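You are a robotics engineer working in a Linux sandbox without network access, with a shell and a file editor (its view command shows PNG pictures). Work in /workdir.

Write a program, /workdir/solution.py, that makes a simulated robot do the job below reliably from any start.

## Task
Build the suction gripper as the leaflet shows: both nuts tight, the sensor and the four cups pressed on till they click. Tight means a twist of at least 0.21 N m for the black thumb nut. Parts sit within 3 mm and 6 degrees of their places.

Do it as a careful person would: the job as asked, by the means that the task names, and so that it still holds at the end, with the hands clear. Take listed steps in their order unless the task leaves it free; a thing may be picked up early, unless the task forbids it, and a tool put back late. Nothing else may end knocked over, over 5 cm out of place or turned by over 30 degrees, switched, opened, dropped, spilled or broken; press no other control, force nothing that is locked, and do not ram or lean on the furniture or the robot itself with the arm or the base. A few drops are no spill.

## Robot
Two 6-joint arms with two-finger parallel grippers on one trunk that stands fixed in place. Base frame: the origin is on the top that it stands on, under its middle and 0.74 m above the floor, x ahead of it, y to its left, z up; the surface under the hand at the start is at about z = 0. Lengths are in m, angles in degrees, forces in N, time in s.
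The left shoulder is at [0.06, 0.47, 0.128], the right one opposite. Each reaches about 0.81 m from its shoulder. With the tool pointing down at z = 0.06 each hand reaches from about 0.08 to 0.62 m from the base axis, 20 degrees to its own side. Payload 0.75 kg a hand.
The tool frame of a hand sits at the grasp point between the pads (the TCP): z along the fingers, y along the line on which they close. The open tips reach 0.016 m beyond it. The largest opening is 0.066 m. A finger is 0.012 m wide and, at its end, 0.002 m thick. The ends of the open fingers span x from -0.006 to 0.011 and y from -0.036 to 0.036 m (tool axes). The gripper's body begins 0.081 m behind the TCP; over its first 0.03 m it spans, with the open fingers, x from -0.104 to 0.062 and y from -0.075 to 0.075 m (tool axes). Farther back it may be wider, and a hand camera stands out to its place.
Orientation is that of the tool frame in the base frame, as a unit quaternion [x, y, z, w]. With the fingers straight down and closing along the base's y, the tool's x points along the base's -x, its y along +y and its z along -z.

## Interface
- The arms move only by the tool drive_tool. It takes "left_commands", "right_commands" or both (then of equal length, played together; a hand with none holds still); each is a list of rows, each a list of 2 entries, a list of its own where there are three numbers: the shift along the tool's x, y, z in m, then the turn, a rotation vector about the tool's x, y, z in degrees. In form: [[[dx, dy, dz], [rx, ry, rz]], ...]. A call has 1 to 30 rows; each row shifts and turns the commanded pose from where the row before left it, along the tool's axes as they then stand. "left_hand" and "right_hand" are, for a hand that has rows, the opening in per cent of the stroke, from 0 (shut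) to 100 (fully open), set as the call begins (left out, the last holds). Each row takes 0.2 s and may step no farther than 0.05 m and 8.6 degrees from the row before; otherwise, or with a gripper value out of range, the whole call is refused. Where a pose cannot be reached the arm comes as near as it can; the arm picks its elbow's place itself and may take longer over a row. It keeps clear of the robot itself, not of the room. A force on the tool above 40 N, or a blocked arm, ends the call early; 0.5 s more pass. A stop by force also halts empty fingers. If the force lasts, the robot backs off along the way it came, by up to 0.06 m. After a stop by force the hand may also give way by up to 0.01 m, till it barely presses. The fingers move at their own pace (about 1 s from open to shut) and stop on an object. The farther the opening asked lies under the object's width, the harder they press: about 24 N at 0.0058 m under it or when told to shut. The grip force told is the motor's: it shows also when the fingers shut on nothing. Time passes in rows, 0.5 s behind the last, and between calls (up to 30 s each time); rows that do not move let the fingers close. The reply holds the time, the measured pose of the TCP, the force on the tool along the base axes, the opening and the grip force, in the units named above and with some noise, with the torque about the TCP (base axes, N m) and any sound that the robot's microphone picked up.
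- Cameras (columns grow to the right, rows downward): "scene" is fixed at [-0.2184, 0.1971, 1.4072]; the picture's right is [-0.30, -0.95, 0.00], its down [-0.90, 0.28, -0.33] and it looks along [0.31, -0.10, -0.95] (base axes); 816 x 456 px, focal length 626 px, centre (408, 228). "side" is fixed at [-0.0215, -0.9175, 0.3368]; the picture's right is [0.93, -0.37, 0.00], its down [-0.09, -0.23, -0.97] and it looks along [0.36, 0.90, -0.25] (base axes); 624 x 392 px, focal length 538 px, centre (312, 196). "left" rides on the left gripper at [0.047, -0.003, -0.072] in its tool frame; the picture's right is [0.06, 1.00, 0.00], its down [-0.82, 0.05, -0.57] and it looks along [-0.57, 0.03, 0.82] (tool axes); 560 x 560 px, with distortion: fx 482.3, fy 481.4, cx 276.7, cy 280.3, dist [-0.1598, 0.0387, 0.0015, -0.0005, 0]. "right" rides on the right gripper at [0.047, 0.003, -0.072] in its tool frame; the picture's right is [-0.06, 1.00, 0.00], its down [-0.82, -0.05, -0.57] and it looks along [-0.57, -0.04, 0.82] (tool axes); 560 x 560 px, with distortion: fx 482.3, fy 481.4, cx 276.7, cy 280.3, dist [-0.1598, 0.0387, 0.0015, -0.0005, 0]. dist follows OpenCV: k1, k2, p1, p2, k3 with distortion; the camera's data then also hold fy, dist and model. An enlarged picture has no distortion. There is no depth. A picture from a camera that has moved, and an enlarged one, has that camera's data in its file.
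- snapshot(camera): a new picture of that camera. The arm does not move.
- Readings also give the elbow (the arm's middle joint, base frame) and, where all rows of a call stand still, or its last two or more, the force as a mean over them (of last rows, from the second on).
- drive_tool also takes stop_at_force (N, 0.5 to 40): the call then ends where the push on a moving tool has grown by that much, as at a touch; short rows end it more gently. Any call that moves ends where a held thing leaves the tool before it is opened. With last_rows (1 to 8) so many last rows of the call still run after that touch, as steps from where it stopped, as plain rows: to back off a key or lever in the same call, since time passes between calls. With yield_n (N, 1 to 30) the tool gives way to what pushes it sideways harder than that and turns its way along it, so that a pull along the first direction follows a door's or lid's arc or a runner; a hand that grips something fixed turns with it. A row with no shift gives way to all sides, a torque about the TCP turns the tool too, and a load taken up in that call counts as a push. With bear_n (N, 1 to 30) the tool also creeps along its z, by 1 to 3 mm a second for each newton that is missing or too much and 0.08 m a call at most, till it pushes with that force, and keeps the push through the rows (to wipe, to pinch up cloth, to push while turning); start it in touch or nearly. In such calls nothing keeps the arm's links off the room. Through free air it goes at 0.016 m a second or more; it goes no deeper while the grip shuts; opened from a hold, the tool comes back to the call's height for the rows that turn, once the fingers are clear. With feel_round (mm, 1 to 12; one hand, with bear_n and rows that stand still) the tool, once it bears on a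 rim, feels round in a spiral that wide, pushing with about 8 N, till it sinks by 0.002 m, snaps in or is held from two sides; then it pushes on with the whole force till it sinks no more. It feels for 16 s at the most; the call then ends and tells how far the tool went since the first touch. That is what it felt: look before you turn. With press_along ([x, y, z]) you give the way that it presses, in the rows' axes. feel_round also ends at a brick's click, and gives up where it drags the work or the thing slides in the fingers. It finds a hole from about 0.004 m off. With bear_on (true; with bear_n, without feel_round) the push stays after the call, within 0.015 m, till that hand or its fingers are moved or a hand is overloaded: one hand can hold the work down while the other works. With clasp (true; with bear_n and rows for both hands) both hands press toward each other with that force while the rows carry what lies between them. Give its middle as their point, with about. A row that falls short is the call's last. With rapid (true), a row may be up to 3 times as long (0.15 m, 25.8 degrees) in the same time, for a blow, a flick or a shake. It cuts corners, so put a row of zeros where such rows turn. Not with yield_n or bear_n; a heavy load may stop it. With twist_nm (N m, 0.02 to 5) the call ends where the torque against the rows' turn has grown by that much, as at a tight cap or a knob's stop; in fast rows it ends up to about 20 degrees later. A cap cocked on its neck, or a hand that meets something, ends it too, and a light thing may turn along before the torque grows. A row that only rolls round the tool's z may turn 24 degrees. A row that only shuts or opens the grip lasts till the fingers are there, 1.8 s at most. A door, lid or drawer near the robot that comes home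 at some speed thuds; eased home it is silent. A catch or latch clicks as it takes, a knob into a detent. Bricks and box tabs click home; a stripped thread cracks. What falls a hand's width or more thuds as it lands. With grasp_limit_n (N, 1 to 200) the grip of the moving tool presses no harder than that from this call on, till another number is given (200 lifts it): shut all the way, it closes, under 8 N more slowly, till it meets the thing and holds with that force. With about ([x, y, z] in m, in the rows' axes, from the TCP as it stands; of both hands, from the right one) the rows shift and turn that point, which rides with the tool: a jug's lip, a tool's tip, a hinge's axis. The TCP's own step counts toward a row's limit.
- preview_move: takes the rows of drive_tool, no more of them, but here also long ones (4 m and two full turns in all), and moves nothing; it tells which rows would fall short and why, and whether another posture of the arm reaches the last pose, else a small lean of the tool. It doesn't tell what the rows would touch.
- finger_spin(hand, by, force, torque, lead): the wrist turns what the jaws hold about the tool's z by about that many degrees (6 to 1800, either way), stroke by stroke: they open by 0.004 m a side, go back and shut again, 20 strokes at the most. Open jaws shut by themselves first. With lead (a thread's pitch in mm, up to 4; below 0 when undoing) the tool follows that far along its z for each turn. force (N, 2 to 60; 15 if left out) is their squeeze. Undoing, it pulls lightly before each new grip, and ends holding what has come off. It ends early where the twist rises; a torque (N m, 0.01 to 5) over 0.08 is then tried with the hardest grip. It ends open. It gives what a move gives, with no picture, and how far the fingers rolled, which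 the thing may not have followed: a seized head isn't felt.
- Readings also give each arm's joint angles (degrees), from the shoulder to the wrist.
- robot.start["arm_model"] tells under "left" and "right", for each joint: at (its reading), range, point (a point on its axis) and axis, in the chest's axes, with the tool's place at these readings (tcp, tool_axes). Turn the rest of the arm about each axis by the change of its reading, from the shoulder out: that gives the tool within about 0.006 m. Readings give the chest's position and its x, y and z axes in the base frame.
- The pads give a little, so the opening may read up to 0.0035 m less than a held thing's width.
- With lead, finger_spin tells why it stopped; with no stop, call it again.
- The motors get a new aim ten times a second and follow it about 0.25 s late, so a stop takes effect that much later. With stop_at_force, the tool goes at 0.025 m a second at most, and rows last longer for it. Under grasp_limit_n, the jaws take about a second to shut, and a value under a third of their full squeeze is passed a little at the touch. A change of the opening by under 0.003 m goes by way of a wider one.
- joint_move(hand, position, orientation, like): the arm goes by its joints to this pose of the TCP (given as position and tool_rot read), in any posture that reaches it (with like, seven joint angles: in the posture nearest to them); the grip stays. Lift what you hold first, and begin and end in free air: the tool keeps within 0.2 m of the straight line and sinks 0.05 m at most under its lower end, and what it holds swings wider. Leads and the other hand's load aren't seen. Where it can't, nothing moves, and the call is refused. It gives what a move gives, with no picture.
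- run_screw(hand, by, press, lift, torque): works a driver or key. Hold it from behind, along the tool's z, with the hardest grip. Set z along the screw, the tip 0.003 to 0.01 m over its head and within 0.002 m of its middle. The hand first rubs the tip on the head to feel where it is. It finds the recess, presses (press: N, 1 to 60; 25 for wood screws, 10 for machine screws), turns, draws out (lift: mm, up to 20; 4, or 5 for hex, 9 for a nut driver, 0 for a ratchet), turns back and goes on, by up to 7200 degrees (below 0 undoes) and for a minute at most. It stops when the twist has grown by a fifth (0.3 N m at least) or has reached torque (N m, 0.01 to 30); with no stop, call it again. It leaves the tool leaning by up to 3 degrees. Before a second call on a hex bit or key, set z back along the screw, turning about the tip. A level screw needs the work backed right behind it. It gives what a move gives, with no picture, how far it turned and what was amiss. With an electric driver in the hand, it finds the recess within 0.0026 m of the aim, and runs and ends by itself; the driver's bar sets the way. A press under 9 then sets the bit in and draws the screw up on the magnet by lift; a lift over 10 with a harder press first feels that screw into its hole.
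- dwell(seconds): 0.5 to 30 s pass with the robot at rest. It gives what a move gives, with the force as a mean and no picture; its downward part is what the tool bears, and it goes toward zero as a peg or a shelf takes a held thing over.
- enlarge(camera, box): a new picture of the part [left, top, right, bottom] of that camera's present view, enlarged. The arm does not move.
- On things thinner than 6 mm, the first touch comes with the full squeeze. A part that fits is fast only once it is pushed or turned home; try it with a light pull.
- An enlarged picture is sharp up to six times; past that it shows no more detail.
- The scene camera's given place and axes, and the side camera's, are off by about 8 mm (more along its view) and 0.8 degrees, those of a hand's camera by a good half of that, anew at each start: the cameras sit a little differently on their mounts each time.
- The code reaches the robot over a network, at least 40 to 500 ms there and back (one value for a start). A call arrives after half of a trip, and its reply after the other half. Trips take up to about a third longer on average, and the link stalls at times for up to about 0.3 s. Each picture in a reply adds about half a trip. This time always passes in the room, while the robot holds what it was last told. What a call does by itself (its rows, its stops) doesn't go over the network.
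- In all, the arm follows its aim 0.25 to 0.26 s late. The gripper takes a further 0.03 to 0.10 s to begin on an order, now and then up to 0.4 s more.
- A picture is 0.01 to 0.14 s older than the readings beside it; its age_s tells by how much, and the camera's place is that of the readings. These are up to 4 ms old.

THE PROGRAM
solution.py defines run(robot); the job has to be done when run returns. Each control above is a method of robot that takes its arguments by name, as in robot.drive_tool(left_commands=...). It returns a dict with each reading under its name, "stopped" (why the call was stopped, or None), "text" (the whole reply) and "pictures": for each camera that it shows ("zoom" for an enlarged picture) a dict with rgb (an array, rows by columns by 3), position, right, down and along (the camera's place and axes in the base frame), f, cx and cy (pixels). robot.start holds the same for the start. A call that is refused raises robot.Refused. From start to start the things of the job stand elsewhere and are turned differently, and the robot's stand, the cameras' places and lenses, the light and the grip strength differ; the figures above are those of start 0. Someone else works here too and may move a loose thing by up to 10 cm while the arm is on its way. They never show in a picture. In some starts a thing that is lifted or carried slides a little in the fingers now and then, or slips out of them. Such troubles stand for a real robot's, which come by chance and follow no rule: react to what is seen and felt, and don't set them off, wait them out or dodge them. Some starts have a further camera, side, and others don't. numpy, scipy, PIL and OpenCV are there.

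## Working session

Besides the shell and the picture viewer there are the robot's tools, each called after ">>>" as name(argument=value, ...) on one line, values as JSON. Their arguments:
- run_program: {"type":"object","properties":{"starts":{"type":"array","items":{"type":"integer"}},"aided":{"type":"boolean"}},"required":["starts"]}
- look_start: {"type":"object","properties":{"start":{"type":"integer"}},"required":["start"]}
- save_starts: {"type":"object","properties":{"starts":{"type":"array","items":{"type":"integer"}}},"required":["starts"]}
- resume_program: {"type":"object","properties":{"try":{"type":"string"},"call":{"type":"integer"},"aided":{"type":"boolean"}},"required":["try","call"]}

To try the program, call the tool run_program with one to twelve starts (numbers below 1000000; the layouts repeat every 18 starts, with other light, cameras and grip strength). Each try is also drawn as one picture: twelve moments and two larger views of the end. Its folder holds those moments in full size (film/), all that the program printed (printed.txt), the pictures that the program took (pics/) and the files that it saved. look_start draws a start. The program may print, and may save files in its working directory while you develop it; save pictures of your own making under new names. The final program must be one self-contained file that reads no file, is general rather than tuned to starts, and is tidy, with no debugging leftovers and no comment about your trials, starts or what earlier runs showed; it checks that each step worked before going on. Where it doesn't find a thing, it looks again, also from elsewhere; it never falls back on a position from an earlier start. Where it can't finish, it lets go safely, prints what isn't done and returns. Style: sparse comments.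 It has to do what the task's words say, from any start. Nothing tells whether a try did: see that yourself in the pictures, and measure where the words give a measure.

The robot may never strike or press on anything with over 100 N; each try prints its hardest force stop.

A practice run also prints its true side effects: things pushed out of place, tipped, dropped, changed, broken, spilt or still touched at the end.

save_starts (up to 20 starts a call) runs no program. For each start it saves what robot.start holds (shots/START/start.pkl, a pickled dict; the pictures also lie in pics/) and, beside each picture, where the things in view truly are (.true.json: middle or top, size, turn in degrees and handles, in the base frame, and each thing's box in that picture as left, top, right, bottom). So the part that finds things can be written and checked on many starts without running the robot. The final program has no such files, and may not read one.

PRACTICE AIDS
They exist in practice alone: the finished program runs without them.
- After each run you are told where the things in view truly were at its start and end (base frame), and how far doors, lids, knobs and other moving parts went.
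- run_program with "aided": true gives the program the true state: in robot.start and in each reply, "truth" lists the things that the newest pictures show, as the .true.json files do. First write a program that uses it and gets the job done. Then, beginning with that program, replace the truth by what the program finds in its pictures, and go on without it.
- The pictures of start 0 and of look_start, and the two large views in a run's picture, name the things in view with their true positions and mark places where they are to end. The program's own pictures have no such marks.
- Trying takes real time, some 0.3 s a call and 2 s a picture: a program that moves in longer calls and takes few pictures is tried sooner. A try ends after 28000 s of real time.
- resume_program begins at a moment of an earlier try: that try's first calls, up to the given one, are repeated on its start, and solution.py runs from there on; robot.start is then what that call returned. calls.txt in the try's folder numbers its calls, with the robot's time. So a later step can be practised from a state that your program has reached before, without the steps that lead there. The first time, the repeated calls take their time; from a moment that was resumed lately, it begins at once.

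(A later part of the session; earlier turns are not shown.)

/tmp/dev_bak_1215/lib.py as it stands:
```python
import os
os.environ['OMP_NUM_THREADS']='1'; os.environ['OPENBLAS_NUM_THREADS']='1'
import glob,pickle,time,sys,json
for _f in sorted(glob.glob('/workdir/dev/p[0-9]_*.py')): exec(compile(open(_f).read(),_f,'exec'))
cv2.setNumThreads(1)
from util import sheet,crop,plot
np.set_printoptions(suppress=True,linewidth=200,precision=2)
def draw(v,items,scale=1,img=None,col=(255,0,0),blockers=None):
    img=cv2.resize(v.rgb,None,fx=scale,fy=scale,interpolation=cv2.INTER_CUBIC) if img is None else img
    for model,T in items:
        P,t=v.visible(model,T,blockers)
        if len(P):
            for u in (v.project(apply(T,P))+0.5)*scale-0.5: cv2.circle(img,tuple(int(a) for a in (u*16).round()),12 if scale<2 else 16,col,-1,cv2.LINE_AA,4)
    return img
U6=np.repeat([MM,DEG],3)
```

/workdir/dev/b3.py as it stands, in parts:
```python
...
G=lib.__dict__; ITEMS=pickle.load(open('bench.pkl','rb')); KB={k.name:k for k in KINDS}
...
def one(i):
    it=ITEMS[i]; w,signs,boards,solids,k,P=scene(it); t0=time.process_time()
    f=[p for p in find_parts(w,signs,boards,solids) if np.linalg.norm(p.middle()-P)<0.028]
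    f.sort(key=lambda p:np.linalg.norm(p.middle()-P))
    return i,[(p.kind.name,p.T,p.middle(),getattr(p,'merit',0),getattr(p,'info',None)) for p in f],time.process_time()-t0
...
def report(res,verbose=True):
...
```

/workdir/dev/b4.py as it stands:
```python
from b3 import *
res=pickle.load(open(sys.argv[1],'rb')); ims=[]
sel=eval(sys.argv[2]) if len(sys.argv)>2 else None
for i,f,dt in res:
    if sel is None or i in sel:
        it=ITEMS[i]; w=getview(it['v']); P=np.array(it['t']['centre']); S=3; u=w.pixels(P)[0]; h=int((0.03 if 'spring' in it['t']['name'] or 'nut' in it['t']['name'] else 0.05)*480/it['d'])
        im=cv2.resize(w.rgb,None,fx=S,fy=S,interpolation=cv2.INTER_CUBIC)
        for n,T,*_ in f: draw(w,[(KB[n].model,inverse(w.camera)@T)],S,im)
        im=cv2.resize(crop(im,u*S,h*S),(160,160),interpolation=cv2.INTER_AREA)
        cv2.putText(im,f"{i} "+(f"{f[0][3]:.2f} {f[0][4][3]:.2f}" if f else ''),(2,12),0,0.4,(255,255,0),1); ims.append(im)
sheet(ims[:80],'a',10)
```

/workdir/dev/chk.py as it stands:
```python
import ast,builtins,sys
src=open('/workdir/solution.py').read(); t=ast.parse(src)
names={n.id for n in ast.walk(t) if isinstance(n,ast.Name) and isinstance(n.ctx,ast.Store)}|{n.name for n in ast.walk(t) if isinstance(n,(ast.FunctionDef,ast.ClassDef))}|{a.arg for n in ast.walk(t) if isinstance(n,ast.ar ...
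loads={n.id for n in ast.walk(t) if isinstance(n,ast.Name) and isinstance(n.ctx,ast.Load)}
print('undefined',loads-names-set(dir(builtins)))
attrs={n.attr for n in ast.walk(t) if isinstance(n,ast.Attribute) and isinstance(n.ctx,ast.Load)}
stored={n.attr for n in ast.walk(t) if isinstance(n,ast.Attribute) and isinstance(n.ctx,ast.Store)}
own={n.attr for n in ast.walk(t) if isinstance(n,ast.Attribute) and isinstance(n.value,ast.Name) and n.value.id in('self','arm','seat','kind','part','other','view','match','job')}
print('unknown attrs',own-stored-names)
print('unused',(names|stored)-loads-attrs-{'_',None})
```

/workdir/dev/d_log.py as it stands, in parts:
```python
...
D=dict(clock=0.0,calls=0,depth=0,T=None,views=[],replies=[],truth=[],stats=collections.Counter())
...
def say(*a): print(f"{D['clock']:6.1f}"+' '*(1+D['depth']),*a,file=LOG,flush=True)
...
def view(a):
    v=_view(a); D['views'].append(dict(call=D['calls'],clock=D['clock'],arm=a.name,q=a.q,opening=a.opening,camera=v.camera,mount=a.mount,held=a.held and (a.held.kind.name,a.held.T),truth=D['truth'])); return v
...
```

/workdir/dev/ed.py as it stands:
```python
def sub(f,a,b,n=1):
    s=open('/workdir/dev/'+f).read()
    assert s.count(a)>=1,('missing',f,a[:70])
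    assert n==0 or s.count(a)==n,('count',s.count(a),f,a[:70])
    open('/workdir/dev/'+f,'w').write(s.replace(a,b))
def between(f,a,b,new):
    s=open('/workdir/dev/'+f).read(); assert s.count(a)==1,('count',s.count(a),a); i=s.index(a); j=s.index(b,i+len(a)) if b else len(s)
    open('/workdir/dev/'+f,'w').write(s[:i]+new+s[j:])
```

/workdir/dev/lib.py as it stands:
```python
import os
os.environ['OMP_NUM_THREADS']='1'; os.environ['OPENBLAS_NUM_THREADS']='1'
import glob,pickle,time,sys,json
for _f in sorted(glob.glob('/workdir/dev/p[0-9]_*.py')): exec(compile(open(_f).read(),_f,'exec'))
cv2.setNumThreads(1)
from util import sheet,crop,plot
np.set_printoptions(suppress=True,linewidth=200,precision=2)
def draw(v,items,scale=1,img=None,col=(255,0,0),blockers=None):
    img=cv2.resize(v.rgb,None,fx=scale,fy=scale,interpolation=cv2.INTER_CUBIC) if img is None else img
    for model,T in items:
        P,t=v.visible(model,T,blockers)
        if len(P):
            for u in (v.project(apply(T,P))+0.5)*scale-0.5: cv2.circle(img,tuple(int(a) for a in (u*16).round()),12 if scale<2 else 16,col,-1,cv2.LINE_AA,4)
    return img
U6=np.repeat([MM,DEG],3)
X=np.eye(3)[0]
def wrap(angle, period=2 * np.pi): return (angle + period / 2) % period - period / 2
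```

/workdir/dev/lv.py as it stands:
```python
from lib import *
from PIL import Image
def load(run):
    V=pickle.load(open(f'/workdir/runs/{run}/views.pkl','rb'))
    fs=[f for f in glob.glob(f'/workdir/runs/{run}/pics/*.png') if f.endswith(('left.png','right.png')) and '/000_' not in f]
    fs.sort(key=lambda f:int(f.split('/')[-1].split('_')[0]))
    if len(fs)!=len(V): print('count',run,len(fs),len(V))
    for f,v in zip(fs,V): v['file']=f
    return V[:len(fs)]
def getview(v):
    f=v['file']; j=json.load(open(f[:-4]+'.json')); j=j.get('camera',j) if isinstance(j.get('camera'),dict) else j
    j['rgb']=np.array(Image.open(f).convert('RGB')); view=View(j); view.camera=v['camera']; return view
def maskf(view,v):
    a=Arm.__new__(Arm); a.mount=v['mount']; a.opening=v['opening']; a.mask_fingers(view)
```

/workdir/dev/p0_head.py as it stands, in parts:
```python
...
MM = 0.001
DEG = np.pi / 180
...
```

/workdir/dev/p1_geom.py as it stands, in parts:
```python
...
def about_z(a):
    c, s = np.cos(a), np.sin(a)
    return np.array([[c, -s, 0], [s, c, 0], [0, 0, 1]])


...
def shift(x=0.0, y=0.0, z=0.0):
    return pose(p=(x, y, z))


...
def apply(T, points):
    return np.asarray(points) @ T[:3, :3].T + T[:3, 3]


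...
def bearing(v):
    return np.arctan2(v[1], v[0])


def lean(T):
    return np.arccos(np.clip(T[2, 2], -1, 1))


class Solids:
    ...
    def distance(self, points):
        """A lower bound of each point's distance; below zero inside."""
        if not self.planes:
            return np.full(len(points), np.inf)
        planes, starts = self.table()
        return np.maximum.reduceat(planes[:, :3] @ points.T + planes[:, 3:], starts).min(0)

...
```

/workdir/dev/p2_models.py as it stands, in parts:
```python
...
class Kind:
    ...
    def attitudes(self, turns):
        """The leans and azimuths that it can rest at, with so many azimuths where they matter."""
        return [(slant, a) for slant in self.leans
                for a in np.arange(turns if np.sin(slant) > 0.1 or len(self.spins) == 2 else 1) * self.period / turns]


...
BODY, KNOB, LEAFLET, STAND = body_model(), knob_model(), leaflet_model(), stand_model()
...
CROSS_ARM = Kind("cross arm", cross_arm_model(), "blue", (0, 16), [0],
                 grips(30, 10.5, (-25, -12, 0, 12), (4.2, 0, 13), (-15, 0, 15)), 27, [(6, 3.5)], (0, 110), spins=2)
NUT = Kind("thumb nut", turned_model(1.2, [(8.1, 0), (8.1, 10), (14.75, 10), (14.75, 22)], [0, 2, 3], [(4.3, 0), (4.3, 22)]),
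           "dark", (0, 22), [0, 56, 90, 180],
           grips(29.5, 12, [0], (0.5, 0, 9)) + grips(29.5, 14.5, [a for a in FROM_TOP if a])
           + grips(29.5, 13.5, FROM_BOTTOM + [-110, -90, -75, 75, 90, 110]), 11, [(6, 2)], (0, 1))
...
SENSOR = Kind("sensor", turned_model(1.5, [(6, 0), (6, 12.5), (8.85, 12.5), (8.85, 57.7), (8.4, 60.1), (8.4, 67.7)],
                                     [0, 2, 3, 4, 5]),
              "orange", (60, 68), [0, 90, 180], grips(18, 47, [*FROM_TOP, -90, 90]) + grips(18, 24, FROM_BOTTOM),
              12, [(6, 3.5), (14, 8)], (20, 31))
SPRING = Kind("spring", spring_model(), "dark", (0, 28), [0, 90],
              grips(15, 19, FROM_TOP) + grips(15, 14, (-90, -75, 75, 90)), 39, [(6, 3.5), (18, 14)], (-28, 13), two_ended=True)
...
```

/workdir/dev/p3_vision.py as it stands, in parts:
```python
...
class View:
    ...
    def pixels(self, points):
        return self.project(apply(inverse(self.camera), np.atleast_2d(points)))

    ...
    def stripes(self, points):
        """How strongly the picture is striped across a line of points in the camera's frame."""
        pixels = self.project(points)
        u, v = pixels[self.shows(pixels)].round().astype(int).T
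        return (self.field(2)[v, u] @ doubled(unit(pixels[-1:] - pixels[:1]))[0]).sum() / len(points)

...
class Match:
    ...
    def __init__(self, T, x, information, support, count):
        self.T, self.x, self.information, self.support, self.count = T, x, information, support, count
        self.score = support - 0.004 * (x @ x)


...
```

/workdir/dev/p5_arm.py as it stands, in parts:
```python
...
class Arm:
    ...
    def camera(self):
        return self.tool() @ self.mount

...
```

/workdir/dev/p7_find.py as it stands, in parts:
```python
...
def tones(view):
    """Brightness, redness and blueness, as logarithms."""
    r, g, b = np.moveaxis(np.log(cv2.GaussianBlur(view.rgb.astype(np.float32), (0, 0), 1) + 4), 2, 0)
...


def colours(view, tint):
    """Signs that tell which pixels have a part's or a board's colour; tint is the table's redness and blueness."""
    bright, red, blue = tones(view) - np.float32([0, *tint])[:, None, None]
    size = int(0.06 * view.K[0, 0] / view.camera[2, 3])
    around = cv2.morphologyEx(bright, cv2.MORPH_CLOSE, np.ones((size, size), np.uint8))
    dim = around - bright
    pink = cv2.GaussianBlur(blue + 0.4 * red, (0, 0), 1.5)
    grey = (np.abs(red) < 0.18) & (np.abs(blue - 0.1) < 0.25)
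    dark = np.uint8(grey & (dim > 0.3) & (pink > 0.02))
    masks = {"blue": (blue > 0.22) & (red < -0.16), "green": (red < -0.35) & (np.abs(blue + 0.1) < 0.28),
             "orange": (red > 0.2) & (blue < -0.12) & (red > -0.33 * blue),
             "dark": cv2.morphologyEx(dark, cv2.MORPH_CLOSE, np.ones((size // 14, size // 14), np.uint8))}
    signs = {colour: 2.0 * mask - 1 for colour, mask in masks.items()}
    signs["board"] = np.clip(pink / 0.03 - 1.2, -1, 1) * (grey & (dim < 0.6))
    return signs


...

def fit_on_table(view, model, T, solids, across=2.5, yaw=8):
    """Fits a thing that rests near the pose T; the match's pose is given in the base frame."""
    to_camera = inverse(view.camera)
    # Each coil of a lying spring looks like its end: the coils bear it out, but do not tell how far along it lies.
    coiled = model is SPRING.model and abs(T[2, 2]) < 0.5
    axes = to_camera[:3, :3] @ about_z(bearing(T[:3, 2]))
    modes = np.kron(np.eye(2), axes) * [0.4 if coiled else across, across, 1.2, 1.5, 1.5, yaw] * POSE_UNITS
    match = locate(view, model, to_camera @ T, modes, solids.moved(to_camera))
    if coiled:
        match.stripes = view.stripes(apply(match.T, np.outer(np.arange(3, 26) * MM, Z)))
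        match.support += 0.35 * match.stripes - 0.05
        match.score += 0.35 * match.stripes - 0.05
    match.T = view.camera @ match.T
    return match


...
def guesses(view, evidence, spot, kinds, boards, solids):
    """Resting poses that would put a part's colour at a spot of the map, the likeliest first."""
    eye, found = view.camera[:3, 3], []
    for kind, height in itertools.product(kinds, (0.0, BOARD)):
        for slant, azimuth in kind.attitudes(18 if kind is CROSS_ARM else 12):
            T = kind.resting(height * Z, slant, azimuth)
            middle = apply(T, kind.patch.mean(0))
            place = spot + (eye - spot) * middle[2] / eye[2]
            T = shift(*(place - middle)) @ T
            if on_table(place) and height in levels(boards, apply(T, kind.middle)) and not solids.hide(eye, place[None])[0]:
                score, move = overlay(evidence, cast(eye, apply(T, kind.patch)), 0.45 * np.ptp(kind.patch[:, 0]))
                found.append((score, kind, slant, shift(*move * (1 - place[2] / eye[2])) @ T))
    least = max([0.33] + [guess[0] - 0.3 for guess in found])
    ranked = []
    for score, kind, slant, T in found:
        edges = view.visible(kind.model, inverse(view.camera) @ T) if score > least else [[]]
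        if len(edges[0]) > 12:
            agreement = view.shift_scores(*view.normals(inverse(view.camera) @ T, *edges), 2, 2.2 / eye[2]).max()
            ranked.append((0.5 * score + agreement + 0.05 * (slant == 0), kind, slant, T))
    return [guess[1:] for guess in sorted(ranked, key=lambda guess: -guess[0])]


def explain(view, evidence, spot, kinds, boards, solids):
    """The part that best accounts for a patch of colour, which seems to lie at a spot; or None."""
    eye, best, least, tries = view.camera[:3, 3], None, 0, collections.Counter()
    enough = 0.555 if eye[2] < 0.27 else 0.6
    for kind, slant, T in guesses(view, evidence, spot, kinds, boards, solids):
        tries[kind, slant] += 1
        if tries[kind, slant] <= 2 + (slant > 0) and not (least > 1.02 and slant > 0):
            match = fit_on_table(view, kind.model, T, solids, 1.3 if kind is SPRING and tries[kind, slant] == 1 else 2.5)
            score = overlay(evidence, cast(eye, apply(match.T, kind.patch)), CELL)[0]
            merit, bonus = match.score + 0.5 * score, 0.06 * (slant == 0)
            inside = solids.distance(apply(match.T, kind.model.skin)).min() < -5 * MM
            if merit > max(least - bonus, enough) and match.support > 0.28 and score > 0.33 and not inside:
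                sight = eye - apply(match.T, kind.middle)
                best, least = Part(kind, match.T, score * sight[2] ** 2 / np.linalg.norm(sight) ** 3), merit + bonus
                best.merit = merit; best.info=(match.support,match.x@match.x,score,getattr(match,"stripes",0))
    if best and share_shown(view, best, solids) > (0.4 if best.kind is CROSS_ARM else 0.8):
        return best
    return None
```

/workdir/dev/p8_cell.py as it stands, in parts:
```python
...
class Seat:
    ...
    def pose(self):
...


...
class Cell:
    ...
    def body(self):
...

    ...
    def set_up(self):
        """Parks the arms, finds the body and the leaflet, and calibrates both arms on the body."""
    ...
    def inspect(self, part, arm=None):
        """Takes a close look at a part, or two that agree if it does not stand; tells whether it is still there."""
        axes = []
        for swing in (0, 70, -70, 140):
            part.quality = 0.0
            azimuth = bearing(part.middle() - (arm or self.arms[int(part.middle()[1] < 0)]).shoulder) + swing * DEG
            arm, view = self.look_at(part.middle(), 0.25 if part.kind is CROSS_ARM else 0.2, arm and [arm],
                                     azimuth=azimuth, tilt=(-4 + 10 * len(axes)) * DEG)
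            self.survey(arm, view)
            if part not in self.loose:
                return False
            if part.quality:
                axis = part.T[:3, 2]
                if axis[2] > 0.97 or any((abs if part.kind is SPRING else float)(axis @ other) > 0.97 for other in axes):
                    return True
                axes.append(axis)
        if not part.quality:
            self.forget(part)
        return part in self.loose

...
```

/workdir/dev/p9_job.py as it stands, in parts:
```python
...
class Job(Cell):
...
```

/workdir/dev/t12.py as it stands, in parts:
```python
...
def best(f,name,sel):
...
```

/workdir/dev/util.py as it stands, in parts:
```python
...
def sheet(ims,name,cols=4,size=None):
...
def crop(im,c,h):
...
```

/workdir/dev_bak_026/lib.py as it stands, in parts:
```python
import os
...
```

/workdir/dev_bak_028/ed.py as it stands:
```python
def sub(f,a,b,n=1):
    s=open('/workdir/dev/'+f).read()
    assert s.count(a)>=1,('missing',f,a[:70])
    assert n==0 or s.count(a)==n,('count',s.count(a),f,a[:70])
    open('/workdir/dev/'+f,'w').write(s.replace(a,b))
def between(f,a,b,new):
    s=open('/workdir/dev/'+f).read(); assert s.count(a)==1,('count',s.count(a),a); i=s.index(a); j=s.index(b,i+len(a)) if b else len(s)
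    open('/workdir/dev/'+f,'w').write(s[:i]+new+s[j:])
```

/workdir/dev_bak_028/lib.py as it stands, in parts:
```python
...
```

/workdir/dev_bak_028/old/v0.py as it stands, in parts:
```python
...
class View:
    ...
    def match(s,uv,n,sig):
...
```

View /workdir/pics/a.png

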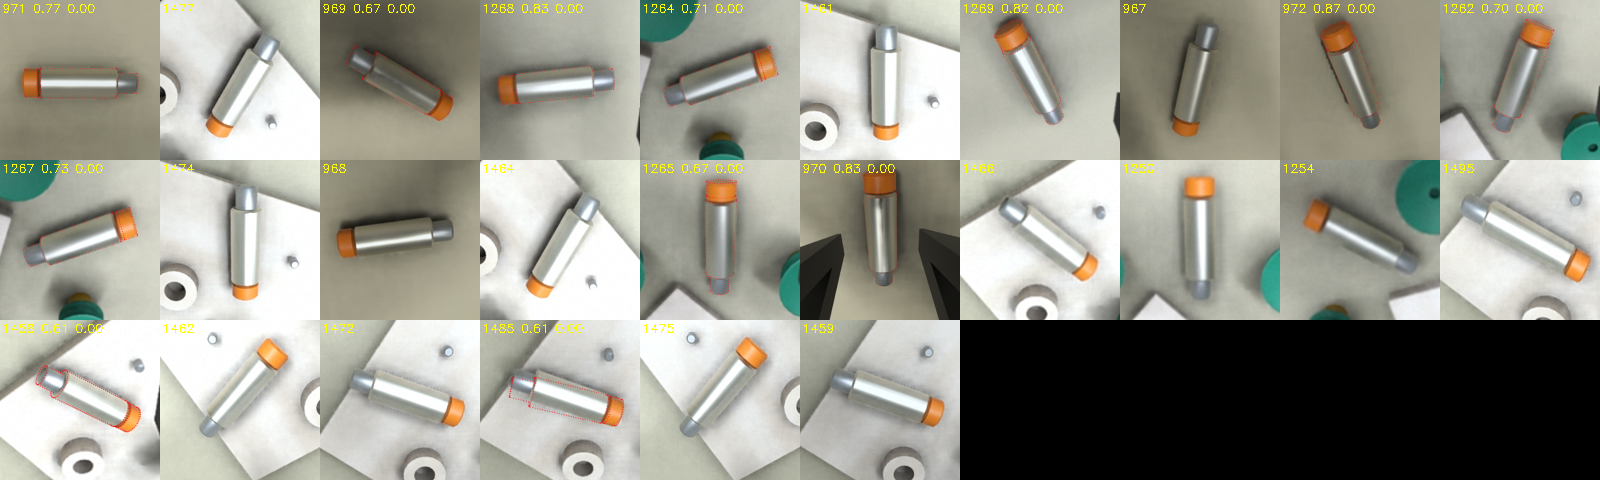

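```bash
cd /workdir/dev; python3 - <<'E'
from ed import *
sub('p7_find.py','kind.attitudes(18 if kind is CROSS_ARM else 12)','kind.attitudes({CROSS_ARM: 18, SENSOR: 48}.get(kind, 12))')
E
time python3 b3.py "'sensor',80,100,0.4,30" "'sensor',0,10,0.4,30"; python3 - <<'E'
from b3 import *
for i in (948,953,959,961,561,365,555): it=ITEMS[i]; print(i,it['run'],it['v']['clock'],it['t']['centre'],it['t']['tilt'],round(it['d'],2))
res=[one(i) for i in (948,953,959,961,561,365,555)]+pickle.load(open('/tmp/res_sensor801000430.pkl','rb')); pickle.dump(res,open('/tmp/r.pkl','wb'))
E
python3 b4.py /tmp/r.pkl
```

```text
'sensor',80,100,0.4,30 {'ok': 26} merit [0.67 0.7  0.79] 1.3s

'sensor',0,10,0.4,30 {'ok': 30} merit [0.87 0.89 0.94] 1.4s

948 029_start67 692.4 [0.228, -0.069, 0.011] 180 0.22
953 029_start67 765.2 [0.228, -0.069, 0.011] 180 0.21
959 029_start67 959.2 [0.174, -0.173, 0.014] 90 0.2
961 029_start67 977.1 [0.174, -0.173, 0.014] 90 0.2
561 026_start32 1180.9 [0.165, 0.338, 0.014] 0 0.2
365 021_start6 837.4 [0.279, 0.199, 0.014] 0 0.2
555 026_start32 729.2 [0.353, 0.399, 0.014] 0 0.26
real	0m53.707s
user	1m39.461s
sys	0m0.443s
```

View /workdir/pics/a.png

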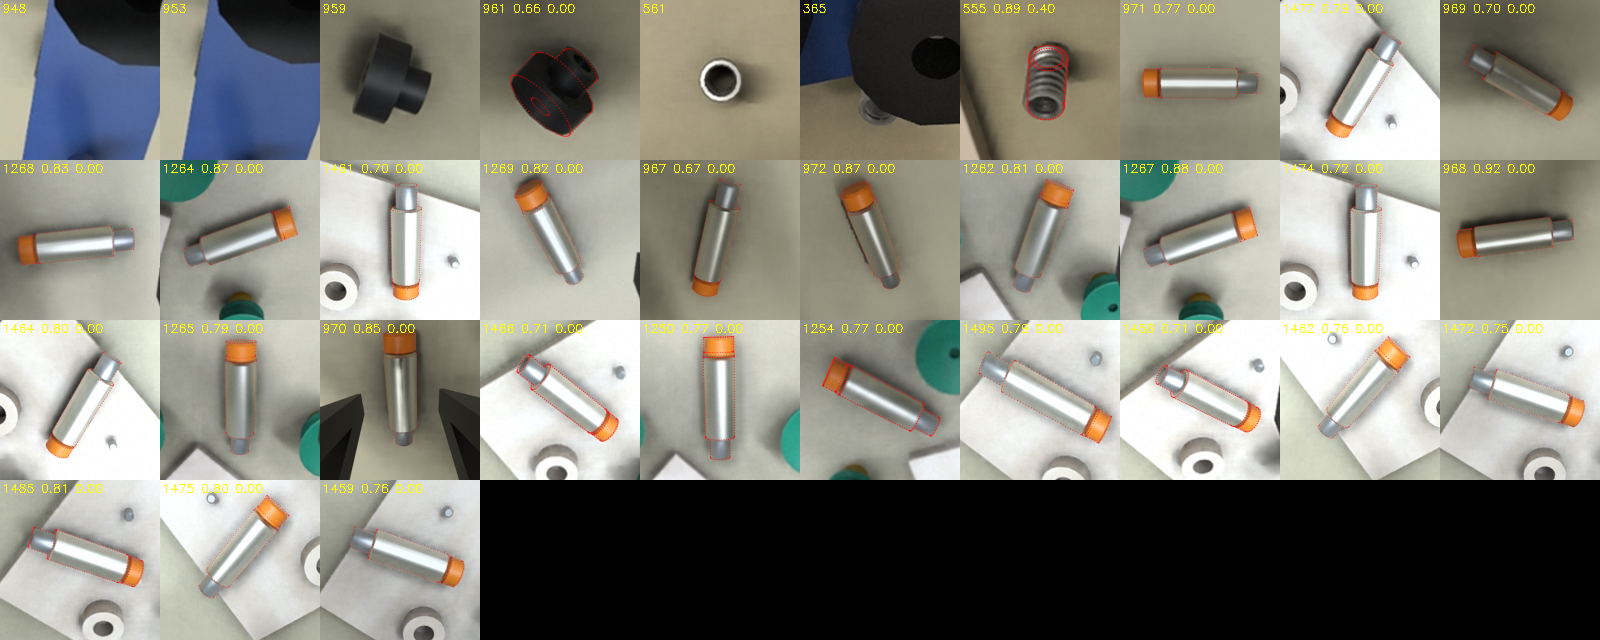

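```bash
cd /workdir/dev; python3 - <<'E'
from b3 import *
ims=[]
for i in (959,961,561,1351):
    it=ITEMS[i]; w=getview(it['v']); maskf(w,it['v']); u=w.pixels(np.array(it['t']['centre']))[0]
    bright, red, blue = tones(w) - np.float32([0, *it['tint']])[:, None, None]
    size = int(0.06 * w.K[0, 0] / w.camera[2, 3]); dim=cv2.morphologyEx(bright, cv2.MORPH_CLOSE, np.ones((size, size), np.uint8))-bright
    pink = cv2.GaussianBlur(blue + 0.4 * red, (0, 0), 1.5); s=colours(w,it['tint'])['dark']
    x,y=u.astype(int); print(i,[a[y-12:y+12,x-12:x+12].mean().round(2) for a in (dim,red,blue,pink)])
    for im in (w.rgb,dim*150,128+pink*1000,128+red*400,128+s*120):
        im=np.clip(im,0,255).astype(np.uint8); im=im if im.ndim==3 else np.dstack([im]*3); ims.append(cv2.resize(crop(im,u,110),(220,220)))
sheet(ims,'a',5)
E
```

```text
959 [np.float32(0.93), np.float32(-0.05), np.float32(0.15), np.float32(0.13)]
961 [np.float32(1.66), np.float32(-0.04), np.float32(0.14), np.float32(0.13)]
561 [np.float32(1.67), np.float32(-0.01), np.float32(0.02), np.float32(0.02)]
1351 [np.float32(0.7), np.float32(-0.04), np.float32(0.09), np.float32(0.08)]
```

View /workdir/pics/a.png

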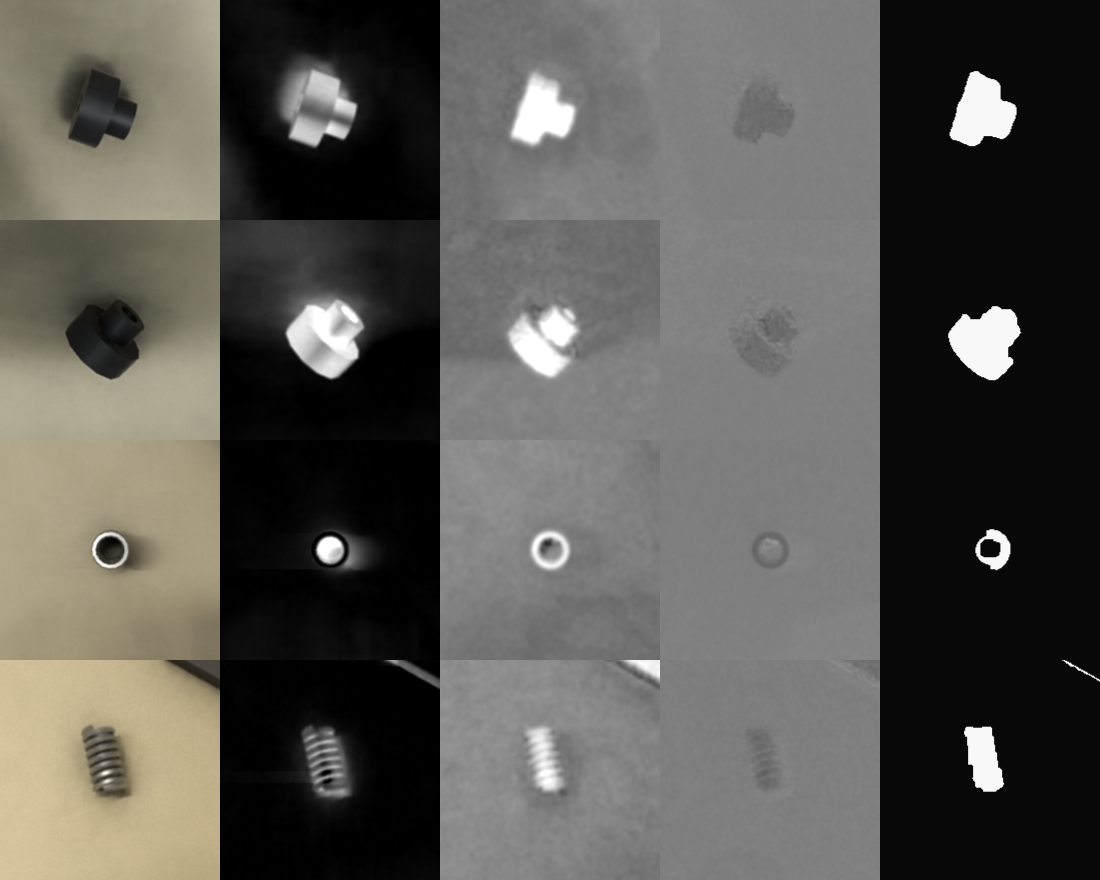

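```bash
cd /workdir/dev; python3 - <<'E'
from ed import *
sub('p7_find.py','kind.attitudes({CROSS_ARM: 18, SENSOR: 48}.get(kind, 12))','kind.attitudes({SPRING: 12, SENSOR: 48}.get(kind, 20))')
sub('p7_find.py','dark = np.uint8(grey & (dim > 0.3) & (pink > 0.02))','dark = np.uint8(grey & ((dim > 0.3) & (pink > 0.02) | (dim > 1.4)))')
E
python3 - <<'E'
from b3 import *
report([one(i) for i in (959,961,561,1351)])
_fit=G['fit_on_table']
def fit(view,model,T,solids,*a):
    m=_fit(view,model,T,solids,*a)
    if model is NUT.model: print(round(lean(T)/DEG),round(bearing(T[:3,2])/DEG),round(bearing(m.T[:3,2])/DEG),round(m.support,2),m.x.round(1))
    return m
G['fit_on_table']=fit
one(959); print(); one(961)
E
```

```text
{'ok': 3, 'wrong': 1} merit [0.8  0.83 0.93] 1.5s
[1351 74 spr2 m0.63]
0 0 -55 0.19 [ 0.1 -0.1  0.4  0.4  0.3  0. ]
56 -72 -63 0.25 [ 0.7 -0.6 -0.4  0.  -1.2  1.1]
56 -126 -129 0.2 [-0.   0.5 -0.1  0.1  0.4 -0.4]
56 -54 -61 0.25 [ 0.5  1.  -0.3 -0.  -1.2 -0.8]
90 -54 -45 0.45 [-0.2 -1.  -1.1 -0.3  2.   1.1]
90 -36 -45 0.45 [-0.1  1.4 -0.9  0.3  2.  -1.1]
180 0 9 0.13 [ 0.1 -1.3  0.6  0.1 -0.5  0.2]
90 0 -2 0.11 [-0.6 -0.9 -0.1 -0.  -0.4 -0.3]

56 -162 -157 0.27 [ 0.2 -0.5 -1.7 -0.1  0.6  0.6]
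56 144 148 0.27 [-0.9  0.2 -0.4 -0.  -0.5  0.5]
56 -144 -154 0.25 [-0.2  0.7 -1.4  0.3  0.6 -1.3]
90 -54 -45 0.54 [-0.  -1.2 -1.1  0.  -0.1  1.1]
90 -36 -45 0.54 [-0.1  1.1 -1.  -0.  -0.1 -1.1]
0 0 -141 0.21 [-0.7  0.   0.2  0.7 -0.9 -0. ]
90 54 53 0.2 [-0.1  0.9 -0.1  0.   0.4 -0.1]
180 0 158 0.16 [-0.2  0.7  0.6  0.5  1.2 -0.1]
```

```bash
cd /workdir/dev; python3 - <<'E'
from ed import *
sub('p7_find.py','''                best.merit = merit; best.info=(match.support,match.x@match.x,score,getattr(match,"stripes",0))
''','')
sub('p7_find.py','''        match.stripes = view.stripes(apply(match.T, np.outer(np.arange(3, 26) * MM, Z)))
        match.support += 0.35 * match.stripes - 0.05
        match.score += 0.35 * match.stripes - 0.05
''','''        match.support += 0.35 * view.stripes(apply(match.T, np.outer(np.arange(3, 26) * MM, Z))) - 0.05
''')
sub('p3_vision.py','''        self.score = support - 0.004 * (x @ x)
''','''
    @property
    def score(self):
        return self.support - 0.004 * (self.x @ self.x)
''')
sub('p7_find.py','''    enough = 0.555 if eye[2] < 0.27 else 0.6
''','')
sub('p7_find.py','''            inside = solids.distance(''','''            enough = 0.6 if eye[2] > 0.27 else 0.66 if kind is SPRING and slant == 0 else 0.555
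            inside = solids.distance(''')
sub('p8_cell.py','''                if axis[2] > 0.97 or any((abs if part.kind is SPRING else float)(axis @ other) > 0.97 for other in axes):
''','''                if any((abs if part.kind is SPRING else float)(axis @ other) > 0.97 for other in axes or [Z]):
''')
sub('b4.py','''(f"{f[0][3]:.2f} {f[0][4][3]:.2f}" if f else '')''',"''")
E
cat > d_setup.py <<'E'

def _build(s):
    s.set_up()
    tr={t['name']:t for v in D['views'] for t in v['truth']}; tr.update({t['name']:t for t in D['robot'].start.get('truth',[])})
    out=f"t{D['clock']:.0f} cam {np.round(D['robot'].start['pictures']['scene']['position'],2)}"
    for n,T in (('gripper body',s.body()),('leaflet',s.leaflet)):
        if n in tr: out+=f" {n[-4:]} {((T[:2,3]-tr[n]['centre'][:2])/MM).round()}"
    print(out); say(out)
Job.build=_build; Job.finish=lambda s:0
_scan=scan
def scan(views,model,*a):
    f=_scan(views,model,*a)
    if model is BODY:
        say('scan',[(round(sc,2),T[:2,3]/MM) for sc,T in f[:1]]); D['scans']=D.get('scans',0)+1
        k=int(abs(D['robot'].start['left_position'][0]*1e4+D['robot'].start['right_position'][1]*1e5))%3
        if D['scans']<=k: print('forced'); return [(0,shift(0.05,0.09,0)@f[0][1]@pose(about_z(1.0)))]
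    else: say('leaflet',round(f[0][0],2),f[0][1][:2,3]/MM,'alt',max(_scan(views,LEAFLET,(0.38,0.72),ys,np.arange(-4,5,4)*DEG,4*MM)[0][0] for ys in((-0.4,f[0][1][1,3]-0.04),(f[0][1][1,3]+0.04,0.4))))
    return f
E
./build.sh && python3 chk.py; ./build.sh d_log.py d_setup.py
```

```text
undefined set()
unknown attrs set()
unused {'__add__', '__init__', 'sums'}
```

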